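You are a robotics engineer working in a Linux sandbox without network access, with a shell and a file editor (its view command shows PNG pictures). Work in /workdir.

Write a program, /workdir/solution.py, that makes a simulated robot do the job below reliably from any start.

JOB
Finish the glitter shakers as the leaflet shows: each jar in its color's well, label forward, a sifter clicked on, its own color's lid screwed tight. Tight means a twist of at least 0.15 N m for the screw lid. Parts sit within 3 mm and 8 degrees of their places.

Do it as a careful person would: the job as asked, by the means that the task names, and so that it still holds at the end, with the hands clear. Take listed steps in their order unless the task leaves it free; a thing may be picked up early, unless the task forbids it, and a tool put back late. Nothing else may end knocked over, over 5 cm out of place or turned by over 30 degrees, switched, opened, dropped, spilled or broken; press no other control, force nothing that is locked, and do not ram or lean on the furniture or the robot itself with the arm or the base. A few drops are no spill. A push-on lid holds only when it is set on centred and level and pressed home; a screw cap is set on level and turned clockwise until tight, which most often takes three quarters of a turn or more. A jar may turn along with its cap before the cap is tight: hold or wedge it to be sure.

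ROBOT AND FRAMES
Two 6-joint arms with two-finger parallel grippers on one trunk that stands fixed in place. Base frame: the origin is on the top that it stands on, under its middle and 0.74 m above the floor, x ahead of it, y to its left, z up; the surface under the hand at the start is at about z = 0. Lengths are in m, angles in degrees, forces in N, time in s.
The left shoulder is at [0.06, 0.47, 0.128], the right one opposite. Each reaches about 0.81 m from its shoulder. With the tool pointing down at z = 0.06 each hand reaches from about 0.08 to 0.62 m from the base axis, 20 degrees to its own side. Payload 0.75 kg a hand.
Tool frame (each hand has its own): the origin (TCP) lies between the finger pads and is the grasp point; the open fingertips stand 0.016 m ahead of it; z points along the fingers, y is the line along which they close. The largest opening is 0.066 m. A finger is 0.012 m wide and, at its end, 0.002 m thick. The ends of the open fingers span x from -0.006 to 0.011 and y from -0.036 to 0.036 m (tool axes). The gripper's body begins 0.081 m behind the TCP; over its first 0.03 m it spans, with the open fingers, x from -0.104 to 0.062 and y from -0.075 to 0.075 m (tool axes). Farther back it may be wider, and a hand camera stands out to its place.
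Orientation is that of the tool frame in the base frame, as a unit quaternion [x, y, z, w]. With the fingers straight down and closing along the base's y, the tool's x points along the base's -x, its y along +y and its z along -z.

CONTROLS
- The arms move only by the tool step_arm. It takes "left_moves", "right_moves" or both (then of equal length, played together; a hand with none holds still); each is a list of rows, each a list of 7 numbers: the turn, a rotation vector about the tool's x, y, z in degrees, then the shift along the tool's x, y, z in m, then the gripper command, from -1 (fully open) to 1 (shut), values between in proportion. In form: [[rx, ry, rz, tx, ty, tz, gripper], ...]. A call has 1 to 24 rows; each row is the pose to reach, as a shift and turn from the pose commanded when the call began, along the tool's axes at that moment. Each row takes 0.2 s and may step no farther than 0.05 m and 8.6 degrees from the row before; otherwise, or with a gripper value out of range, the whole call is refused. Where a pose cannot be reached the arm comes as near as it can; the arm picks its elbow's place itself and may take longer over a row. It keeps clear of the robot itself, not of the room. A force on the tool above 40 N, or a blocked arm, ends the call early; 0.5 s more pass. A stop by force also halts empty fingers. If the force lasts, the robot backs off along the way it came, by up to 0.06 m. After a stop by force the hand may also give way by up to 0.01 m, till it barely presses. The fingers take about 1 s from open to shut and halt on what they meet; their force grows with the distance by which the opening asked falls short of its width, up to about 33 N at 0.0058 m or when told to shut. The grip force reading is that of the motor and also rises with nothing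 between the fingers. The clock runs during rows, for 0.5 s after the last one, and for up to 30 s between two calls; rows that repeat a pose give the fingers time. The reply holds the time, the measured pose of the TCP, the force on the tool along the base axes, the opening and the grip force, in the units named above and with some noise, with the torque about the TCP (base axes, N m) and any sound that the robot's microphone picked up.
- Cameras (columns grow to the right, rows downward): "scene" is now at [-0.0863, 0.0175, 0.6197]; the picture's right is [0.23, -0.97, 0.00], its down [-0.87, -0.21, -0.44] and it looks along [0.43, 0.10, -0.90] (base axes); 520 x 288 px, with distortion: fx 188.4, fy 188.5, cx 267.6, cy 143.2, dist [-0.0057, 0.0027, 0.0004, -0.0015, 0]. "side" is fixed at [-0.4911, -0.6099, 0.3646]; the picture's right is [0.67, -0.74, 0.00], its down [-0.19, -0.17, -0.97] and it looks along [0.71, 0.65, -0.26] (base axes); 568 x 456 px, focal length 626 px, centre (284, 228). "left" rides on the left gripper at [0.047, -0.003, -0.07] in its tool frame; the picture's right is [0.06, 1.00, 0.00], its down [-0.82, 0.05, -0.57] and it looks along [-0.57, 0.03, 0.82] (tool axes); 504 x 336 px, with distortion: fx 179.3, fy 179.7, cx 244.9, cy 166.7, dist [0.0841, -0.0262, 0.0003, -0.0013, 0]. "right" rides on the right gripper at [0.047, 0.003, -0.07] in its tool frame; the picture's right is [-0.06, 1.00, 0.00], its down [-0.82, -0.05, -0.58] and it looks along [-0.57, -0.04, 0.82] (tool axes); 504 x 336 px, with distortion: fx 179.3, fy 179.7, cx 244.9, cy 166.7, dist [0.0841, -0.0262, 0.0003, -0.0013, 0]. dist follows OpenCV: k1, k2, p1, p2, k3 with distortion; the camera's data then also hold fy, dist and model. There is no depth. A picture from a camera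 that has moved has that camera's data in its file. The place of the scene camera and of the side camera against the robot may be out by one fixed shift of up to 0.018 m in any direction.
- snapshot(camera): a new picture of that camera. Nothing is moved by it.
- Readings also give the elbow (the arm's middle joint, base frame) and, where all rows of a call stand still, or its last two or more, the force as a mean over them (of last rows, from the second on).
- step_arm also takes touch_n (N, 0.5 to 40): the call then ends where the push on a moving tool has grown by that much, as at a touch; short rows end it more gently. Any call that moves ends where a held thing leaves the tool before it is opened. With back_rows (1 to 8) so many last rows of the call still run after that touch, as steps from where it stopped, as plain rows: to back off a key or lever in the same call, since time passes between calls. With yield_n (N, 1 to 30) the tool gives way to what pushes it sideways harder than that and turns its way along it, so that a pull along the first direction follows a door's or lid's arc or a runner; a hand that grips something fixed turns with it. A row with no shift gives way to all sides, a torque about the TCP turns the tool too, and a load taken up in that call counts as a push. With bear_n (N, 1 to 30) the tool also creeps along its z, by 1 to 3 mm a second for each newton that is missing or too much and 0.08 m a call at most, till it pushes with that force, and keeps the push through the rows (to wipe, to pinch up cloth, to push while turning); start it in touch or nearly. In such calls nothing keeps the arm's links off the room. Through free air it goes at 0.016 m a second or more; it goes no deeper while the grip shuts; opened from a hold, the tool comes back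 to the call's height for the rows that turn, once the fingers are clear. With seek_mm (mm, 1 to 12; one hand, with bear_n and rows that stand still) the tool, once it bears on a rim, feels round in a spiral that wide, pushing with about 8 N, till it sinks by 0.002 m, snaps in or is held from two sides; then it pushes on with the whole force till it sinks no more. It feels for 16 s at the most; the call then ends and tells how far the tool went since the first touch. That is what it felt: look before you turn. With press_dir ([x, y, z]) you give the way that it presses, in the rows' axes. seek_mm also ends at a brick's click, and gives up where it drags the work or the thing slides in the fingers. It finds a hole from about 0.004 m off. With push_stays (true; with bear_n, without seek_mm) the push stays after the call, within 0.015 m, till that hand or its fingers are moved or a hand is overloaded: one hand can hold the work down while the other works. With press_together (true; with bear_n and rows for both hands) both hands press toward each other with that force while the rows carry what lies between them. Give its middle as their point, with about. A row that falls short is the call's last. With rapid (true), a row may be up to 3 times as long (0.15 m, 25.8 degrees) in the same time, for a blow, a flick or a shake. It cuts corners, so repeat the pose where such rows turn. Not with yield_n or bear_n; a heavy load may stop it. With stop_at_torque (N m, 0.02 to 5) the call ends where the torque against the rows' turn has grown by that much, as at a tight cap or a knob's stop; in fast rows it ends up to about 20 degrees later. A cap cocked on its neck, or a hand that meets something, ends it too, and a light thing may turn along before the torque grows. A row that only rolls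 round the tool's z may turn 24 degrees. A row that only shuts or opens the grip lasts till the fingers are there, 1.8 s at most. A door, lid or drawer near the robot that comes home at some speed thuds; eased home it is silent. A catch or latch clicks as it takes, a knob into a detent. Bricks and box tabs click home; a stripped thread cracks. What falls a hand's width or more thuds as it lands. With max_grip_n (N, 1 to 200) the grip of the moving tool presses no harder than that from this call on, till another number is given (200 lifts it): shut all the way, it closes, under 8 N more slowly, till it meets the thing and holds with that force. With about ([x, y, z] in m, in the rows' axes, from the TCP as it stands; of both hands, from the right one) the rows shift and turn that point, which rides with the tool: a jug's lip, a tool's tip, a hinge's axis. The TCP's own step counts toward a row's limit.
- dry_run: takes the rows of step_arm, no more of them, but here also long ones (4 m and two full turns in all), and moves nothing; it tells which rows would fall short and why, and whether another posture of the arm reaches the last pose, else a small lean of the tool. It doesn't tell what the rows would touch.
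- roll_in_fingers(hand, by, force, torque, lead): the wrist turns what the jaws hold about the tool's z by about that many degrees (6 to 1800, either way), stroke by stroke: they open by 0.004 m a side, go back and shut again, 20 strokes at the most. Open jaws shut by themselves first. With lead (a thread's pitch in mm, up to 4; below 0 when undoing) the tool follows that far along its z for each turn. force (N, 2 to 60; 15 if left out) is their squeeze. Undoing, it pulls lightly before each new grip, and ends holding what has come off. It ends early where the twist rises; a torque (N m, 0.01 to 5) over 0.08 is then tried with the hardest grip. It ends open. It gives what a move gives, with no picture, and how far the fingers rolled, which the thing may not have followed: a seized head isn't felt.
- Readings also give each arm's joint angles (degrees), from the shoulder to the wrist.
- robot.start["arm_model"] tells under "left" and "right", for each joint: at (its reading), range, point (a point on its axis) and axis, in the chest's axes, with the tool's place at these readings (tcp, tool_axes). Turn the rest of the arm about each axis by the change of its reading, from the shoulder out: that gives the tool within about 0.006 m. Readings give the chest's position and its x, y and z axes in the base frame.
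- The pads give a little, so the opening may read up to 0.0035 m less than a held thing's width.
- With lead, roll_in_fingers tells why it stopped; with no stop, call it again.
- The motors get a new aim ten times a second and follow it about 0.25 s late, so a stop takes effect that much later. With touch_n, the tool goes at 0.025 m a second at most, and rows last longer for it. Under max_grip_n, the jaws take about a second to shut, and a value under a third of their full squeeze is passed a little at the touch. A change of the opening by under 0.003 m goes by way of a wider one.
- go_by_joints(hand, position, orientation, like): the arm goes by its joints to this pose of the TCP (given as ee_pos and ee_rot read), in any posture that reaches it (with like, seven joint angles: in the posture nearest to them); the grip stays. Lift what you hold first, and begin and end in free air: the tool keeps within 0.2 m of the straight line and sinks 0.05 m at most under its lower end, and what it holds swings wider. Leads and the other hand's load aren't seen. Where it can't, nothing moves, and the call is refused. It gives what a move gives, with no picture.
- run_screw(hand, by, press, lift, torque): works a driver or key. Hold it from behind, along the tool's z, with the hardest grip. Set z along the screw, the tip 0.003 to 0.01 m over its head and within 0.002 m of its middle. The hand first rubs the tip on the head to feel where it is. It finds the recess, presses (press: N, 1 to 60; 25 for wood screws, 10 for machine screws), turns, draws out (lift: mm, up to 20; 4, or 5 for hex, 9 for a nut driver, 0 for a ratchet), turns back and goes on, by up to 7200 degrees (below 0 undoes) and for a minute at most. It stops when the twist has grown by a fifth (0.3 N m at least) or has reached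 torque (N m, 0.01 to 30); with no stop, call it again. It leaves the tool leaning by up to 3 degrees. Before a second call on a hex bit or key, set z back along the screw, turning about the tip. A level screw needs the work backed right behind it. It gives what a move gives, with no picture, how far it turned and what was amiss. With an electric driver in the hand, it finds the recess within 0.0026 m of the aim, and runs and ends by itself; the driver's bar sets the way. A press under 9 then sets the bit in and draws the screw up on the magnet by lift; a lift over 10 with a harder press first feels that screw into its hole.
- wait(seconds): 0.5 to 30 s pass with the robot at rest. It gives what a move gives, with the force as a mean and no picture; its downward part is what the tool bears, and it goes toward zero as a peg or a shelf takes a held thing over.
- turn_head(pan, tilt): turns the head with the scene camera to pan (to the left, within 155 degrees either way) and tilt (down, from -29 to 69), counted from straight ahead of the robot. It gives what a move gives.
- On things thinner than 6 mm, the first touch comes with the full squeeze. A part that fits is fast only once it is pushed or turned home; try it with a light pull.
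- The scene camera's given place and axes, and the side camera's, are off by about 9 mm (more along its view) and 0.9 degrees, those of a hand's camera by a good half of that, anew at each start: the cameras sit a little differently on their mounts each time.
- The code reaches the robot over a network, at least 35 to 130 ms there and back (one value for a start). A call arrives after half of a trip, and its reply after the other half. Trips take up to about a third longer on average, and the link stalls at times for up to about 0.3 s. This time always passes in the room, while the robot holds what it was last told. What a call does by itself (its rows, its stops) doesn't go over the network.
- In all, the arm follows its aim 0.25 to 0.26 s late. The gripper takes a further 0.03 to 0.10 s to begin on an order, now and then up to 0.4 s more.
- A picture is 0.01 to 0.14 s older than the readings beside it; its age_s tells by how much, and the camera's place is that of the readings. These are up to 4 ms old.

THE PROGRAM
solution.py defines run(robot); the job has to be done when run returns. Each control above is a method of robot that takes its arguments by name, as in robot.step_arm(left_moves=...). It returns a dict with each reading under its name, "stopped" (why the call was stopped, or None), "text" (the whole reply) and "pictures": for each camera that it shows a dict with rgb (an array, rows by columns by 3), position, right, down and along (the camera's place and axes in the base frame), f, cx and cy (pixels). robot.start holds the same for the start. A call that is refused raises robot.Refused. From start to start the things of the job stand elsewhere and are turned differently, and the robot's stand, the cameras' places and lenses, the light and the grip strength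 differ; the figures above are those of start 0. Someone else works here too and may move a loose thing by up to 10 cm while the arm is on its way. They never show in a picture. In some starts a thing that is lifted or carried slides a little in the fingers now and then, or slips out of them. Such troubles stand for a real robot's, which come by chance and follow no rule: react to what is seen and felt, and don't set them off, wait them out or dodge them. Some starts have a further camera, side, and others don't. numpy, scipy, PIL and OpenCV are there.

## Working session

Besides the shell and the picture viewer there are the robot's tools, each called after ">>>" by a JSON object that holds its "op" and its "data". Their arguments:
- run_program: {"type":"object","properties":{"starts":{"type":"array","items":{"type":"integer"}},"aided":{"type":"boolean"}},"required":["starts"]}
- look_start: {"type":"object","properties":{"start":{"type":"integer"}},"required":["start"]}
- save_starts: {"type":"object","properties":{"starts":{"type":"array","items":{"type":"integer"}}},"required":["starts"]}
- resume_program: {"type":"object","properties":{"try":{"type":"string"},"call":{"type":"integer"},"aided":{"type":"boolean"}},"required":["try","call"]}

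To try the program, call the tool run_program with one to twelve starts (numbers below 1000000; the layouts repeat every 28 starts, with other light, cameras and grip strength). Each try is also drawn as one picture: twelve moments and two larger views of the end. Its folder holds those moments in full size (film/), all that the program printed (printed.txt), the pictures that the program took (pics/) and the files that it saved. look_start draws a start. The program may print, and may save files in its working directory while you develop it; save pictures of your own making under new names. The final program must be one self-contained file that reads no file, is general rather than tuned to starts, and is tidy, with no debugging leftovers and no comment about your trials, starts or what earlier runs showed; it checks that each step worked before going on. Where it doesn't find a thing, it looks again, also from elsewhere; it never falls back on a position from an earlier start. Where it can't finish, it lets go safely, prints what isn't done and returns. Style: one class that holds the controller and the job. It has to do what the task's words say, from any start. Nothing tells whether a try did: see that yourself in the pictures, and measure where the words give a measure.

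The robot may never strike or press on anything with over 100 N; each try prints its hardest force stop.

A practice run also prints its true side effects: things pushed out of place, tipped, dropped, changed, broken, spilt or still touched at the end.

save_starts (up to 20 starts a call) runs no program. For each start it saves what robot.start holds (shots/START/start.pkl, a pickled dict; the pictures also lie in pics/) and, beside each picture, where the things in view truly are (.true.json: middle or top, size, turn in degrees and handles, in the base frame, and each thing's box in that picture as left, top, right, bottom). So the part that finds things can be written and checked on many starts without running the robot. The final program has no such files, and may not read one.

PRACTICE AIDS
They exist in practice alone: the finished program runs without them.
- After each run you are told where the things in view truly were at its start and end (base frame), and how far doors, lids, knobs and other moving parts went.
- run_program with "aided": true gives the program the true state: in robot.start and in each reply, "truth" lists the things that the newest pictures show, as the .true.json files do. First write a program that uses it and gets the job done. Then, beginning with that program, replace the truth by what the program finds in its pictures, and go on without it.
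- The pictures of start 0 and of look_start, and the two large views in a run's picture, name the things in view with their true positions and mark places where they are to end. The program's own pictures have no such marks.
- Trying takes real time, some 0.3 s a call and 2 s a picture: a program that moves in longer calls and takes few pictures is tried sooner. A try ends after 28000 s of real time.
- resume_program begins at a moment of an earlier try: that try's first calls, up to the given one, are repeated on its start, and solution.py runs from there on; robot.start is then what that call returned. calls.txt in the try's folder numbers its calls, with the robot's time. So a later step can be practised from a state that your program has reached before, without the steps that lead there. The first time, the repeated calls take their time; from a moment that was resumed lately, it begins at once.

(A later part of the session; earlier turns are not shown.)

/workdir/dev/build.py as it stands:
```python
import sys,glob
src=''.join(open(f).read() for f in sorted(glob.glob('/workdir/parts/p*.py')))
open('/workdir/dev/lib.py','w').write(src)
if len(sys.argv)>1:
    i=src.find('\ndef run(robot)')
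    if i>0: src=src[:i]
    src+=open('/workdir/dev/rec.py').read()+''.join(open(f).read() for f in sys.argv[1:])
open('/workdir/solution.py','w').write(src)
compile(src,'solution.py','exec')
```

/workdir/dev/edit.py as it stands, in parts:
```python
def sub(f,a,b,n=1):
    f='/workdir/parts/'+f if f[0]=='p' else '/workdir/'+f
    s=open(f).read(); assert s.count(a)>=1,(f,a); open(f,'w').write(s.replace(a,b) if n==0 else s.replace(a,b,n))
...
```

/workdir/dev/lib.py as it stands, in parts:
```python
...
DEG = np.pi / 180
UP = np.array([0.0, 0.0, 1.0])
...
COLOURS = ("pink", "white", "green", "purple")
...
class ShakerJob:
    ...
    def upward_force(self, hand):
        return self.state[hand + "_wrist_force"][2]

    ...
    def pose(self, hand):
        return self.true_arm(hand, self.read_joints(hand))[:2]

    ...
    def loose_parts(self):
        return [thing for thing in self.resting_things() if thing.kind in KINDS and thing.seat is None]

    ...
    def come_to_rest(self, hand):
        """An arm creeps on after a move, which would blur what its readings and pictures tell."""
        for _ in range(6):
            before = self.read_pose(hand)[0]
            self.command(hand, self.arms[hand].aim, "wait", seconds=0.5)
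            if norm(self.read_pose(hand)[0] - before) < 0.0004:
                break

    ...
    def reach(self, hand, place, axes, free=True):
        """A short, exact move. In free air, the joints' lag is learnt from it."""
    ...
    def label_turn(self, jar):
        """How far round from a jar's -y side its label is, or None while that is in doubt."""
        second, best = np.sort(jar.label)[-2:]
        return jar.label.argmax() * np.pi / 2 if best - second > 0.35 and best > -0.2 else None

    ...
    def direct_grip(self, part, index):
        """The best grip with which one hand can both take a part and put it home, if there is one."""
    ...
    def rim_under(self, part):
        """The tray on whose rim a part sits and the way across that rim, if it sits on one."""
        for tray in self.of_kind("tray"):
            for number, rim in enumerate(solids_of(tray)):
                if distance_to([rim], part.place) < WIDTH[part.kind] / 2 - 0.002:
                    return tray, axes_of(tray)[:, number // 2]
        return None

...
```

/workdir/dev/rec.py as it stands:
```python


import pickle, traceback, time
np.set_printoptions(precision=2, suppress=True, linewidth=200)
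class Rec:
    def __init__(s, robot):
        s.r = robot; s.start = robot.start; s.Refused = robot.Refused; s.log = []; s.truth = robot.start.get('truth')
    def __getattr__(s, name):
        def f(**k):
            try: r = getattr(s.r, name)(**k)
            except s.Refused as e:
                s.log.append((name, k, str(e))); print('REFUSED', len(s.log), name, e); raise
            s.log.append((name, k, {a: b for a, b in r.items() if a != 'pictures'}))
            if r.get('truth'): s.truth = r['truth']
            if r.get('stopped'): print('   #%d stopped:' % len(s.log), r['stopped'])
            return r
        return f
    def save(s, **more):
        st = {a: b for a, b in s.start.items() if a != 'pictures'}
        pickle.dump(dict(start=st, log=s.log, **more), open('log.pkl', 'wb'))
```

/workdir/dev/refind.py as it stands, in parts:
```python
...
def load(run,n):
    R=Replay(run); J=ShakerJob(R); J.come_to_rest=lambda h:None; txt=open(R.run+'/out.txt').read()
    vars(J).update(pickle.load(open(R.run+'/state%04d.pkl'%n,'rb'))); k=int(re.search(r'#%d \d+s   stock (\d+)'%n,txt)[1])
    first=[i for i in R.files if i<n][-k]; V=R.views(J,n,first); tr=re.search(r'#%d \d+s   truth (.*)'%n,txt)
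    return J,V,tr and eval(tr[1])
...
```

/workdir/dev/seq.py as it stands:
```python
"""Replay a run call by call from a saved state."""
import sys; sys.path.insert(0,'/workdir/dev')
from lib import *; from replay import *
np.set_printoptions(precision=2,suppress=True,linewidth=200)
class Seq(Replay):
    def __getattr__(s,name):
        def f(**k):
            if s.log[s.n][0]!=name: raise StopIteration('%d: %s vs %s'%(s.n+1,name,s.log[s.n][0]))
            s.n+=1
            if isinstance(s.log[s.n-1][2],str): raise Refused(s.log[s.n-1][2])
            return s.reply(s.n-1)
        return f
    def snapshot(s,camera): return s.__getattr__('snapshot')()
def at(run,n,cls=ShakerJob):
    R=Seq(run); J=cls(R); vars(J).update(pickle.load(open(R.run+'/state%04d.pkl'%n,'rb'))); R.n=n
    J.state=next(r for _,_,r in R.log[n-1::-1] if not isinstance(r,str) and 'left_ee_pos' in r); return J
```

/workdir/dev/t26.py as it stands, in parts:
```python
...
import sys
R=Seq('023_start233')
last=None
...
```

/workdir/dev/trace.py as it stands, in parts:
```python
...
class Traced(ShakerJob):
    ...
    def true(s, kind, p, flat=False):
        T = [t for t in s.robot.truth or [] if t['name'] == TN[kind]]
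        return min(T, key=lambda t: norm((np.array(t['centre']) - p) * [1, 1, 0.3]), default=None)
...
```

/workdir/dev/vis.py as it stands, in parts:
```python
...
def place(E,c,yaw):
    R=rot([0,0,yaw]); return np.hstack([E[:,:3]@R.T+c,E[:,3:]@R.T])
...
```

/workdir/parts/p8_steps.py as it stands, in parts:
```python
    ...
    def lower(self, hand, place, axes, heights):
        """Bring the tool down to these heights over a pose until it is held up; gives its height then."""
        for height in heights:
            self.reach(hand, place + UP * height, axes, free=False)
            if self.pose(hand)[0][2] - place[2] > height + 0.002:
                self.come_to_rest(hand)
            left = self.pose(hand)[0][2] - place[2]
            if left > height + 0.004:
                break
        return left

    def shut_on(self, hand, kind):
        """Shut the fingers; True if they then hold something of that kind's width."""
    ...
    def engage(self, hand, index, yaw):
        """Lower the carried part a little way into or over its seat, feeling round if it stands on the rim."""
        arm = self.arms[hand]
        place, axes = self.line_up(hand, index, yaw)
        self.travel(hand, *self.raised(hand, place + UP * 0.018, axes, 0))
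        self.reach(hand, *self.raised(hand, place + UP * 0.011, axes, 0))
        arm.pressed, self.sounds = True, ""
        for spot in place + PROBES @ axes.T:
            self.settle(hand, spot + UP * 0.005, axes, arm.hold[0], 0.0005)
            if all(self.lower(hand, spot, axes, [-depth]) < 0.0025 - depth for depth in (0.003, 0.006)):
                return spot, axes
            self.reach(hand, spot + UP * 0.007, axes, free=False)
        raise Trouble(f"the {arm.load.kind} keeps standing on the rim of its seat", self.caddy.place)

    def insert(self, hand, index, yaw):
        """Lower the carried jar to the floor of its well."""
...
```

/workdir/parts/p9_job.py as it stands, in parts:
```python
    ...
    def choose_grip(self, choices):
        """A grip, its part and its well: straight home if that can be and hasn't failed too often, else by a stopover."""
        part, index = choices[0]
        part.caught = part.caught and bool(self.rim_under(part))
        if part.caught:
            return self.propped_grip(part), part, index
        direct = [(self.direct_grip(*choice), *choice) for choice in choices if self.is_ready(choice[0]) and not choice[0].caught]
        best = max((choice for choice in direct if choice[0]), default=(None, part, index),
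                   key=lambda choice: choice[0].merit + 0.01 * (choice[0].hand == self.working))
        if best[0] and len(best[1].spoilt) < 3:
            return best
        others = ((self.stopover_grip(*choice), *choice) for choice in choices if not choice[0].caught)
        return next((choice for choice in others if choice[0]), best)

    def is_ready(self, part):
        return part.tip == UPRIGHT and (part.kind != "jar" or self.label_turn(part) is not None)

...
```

```bash
cd /workdir && cat > /tmp/e2.py <<'EOF'
exec(open('dev/edit.py').read())
sub('p8_steps.py','''        for height in heights:
            self.reach(hand, place + UP * height, axes, free=False)
            if self.pose(hand)[0][2] - place[2] > height + 0.002:
                self.come_to_rest(hand)
            left = self.pose(hand)[0][2] - place[2]
            if left > height + 0.004:
''','''        for height in heights:
            for _ in range(3):
                self.reach(hand, place + UP * height, axes, free=False)
                if self.pose(hand)[0][2] - place[2] > height + 0.002:
                    self.come_to_rest(hand)
                left = self.pose(hand)[0][2] - place[2]
                if left < height + 0.0025 or self.upward_force(hand) > 3:
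                    break
            if left > height + 0.004:
''')
sub('p8_steps.py','''                return spot, axes
            self.reach(hand, spot + UP * 0.007, axes, free=False)
''','''                return spot, axes
            if self.pose(hand)[0][2] > spot[2] + 0.008:
                break
            self.reach(hand, spot + UP * 0.007, axes, free=False)
''')
sub('p9_job.py','''        best = max((choice for choice in direct if choice[0]), default=(None, part, index),
                   key=lambda choice: choice[0].merit + 0.01 * (choice[0].hand == self.working))
''','''        best = max((choice for choice in direct if choice[0]), default=(None, part, index), key=self.preference)
''')
sub('p9_job.py','''    def is_ready(self, part):
''','''    def preference(self, choice):
        """Good grips go first, by the hand at work, and so does a jar that teeters on a tray's rim."""
        grip, part, _ = choice
        return grip.merit + 0.01 * (grip.hand == self.working) + 0.04 * bool(part.kind == "jar" and self.rim_under(part))

    def is_ready(self, part):
''')
EOF
python3 /tmp/e2.py && python3 dev/build.py dev/trace.py && cat > dev/t28.py <<'EOF'
from seq import *
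for n in sorted(int(f[-8:-4]) for f in glob.glob('/workdir/runs/023_start233/state*.pkl'))[1:4]:
    J=at('023_start233',n)
    for p in J.loose_parts():
        if p.kind=='jar':
            g=J.direct_grip(p,COLOURS.index(p.colour))
            print(n,p.colour,p.place*1e3,p.yaw/DEG,bool(J.rim_under(p)),J.label_turn(p),g and (g.hand,g.merit,g.room,g.gap))
EOF
cd dev && OMP_NUM_THREADS=1 python3 t28.py; ls ../shots | tr '\n' ' ' | cut -c1-600
```

```text
143 white [264.72 457.99   3.37] 7.795565776061894 False 0.0 ('left', np.float64(0.04450158904947557), np.float64(0.0136173268857906), 0.058399999999999994)
143 green [299.4  358.35   3.27] 31.286971932006463 False 3.141592653589793 ('left', np.float64(0.04530181864307242), np.float64(0.025), 0.058399999999999994)
143 purple [435.57 302.61  -0.2 ] -14.101108462948417 False 0.0 ('left', np.float64(0.04503873660968997), np.float64(0.02015585112458354), 0.058399999999999994)
143 pink [221.68 439.1    5.36] 1.9072933039080173 True 0.0 ('left', np.float64(0.04364519677385462), np.float64(0.008166092056102005), 0.058399999999999994)
202 white [264.6  458.2    3.38] 7.7986237926393684 False 0.0 ('left', np.float64(0.04449852171675975), np.float64(0.013425175233098649), 0.058399999999999994)
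202 purple [435.66 302.86  -0.29] -14.07985687834959 False 0.0 ('left', np.float64(0.04489339075580176), np.float64(0.00873586972895143), 0.058399999999999994)
202 pink [221.76 439.29   5.32] 1.898858116499996 True 0.0 ('left', np.float64(0.0436114736361375), np.float64(0.007965894172887598), 0.058399999999999994)
240 white [264.59 458.2    3.39] 7.797665083330916 False 0.0 ('left', np.float64(0.04449867451330655), np.float64(0.013384250444031388), 0.058399999999999994)
240 pink [221.79 439.3    5.34] 1.8797251142236895 True 0.0 ('left', np.float64(0.04356028802913905), np.float64(0.0079137052715488), 0.058399999999999994)
0 1 10 11 12 13 14 15 16 17 18 19 2 20 21 22 23 24 25 26 27 3 4 5 6 7 8 9 
```

```bash
cd /workdir && python3 - <<'EOF'
import json,glob
for s in range(28):
    seen={}
    for f in glob.glob(f'shots/{s}/pics/*.true.json'):
        d=json.load(open(f)); d=d if isinstance(d,list) else d.get('things',d)
        for t in d:
            if t.get('tilt',0)>=1 and t['name'] in('glitter jar','sifter','screw lid'): seen[tuple(t.get('centre'))]=(t['name'],t['centre'],t['tilt'])
    if seen: print(s,list(seen.values()))
EOF
```

```text
9 [('glitter jar', [0.222, 0.439, 0.053], 4)]
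20 [('sifter', [0.222, -0.192, 0.01], 1)]
```

```bash
cd /workdir && cp -r parts parts_024 && python3 dev/build.py dev/trace.py && python3 -c "import ast;ast.parse(open('solution.py').read())" && tail -12 solution.py
```

```text
MOST_TROUBLES = 8
def main(J):
    J.work(); J.finish()
def run(robot):
    import sys
    so = sys.stdout; sys.stdout = open('out.txt', 'w')
    r = Rec(robot); J = Traced(r); J.notes = []
    try: main(J)
    except Exception: traceback.print_exc(file=so, limit=-2); traceback.print_exc(file=sys.stdout)
    sys.stdout.close(); sys.stdout = so
    print(sum(t.home for t in J.things), 'home;', '; '.join(J.notes)[:400])
    r.save(errors=J.errors)
```

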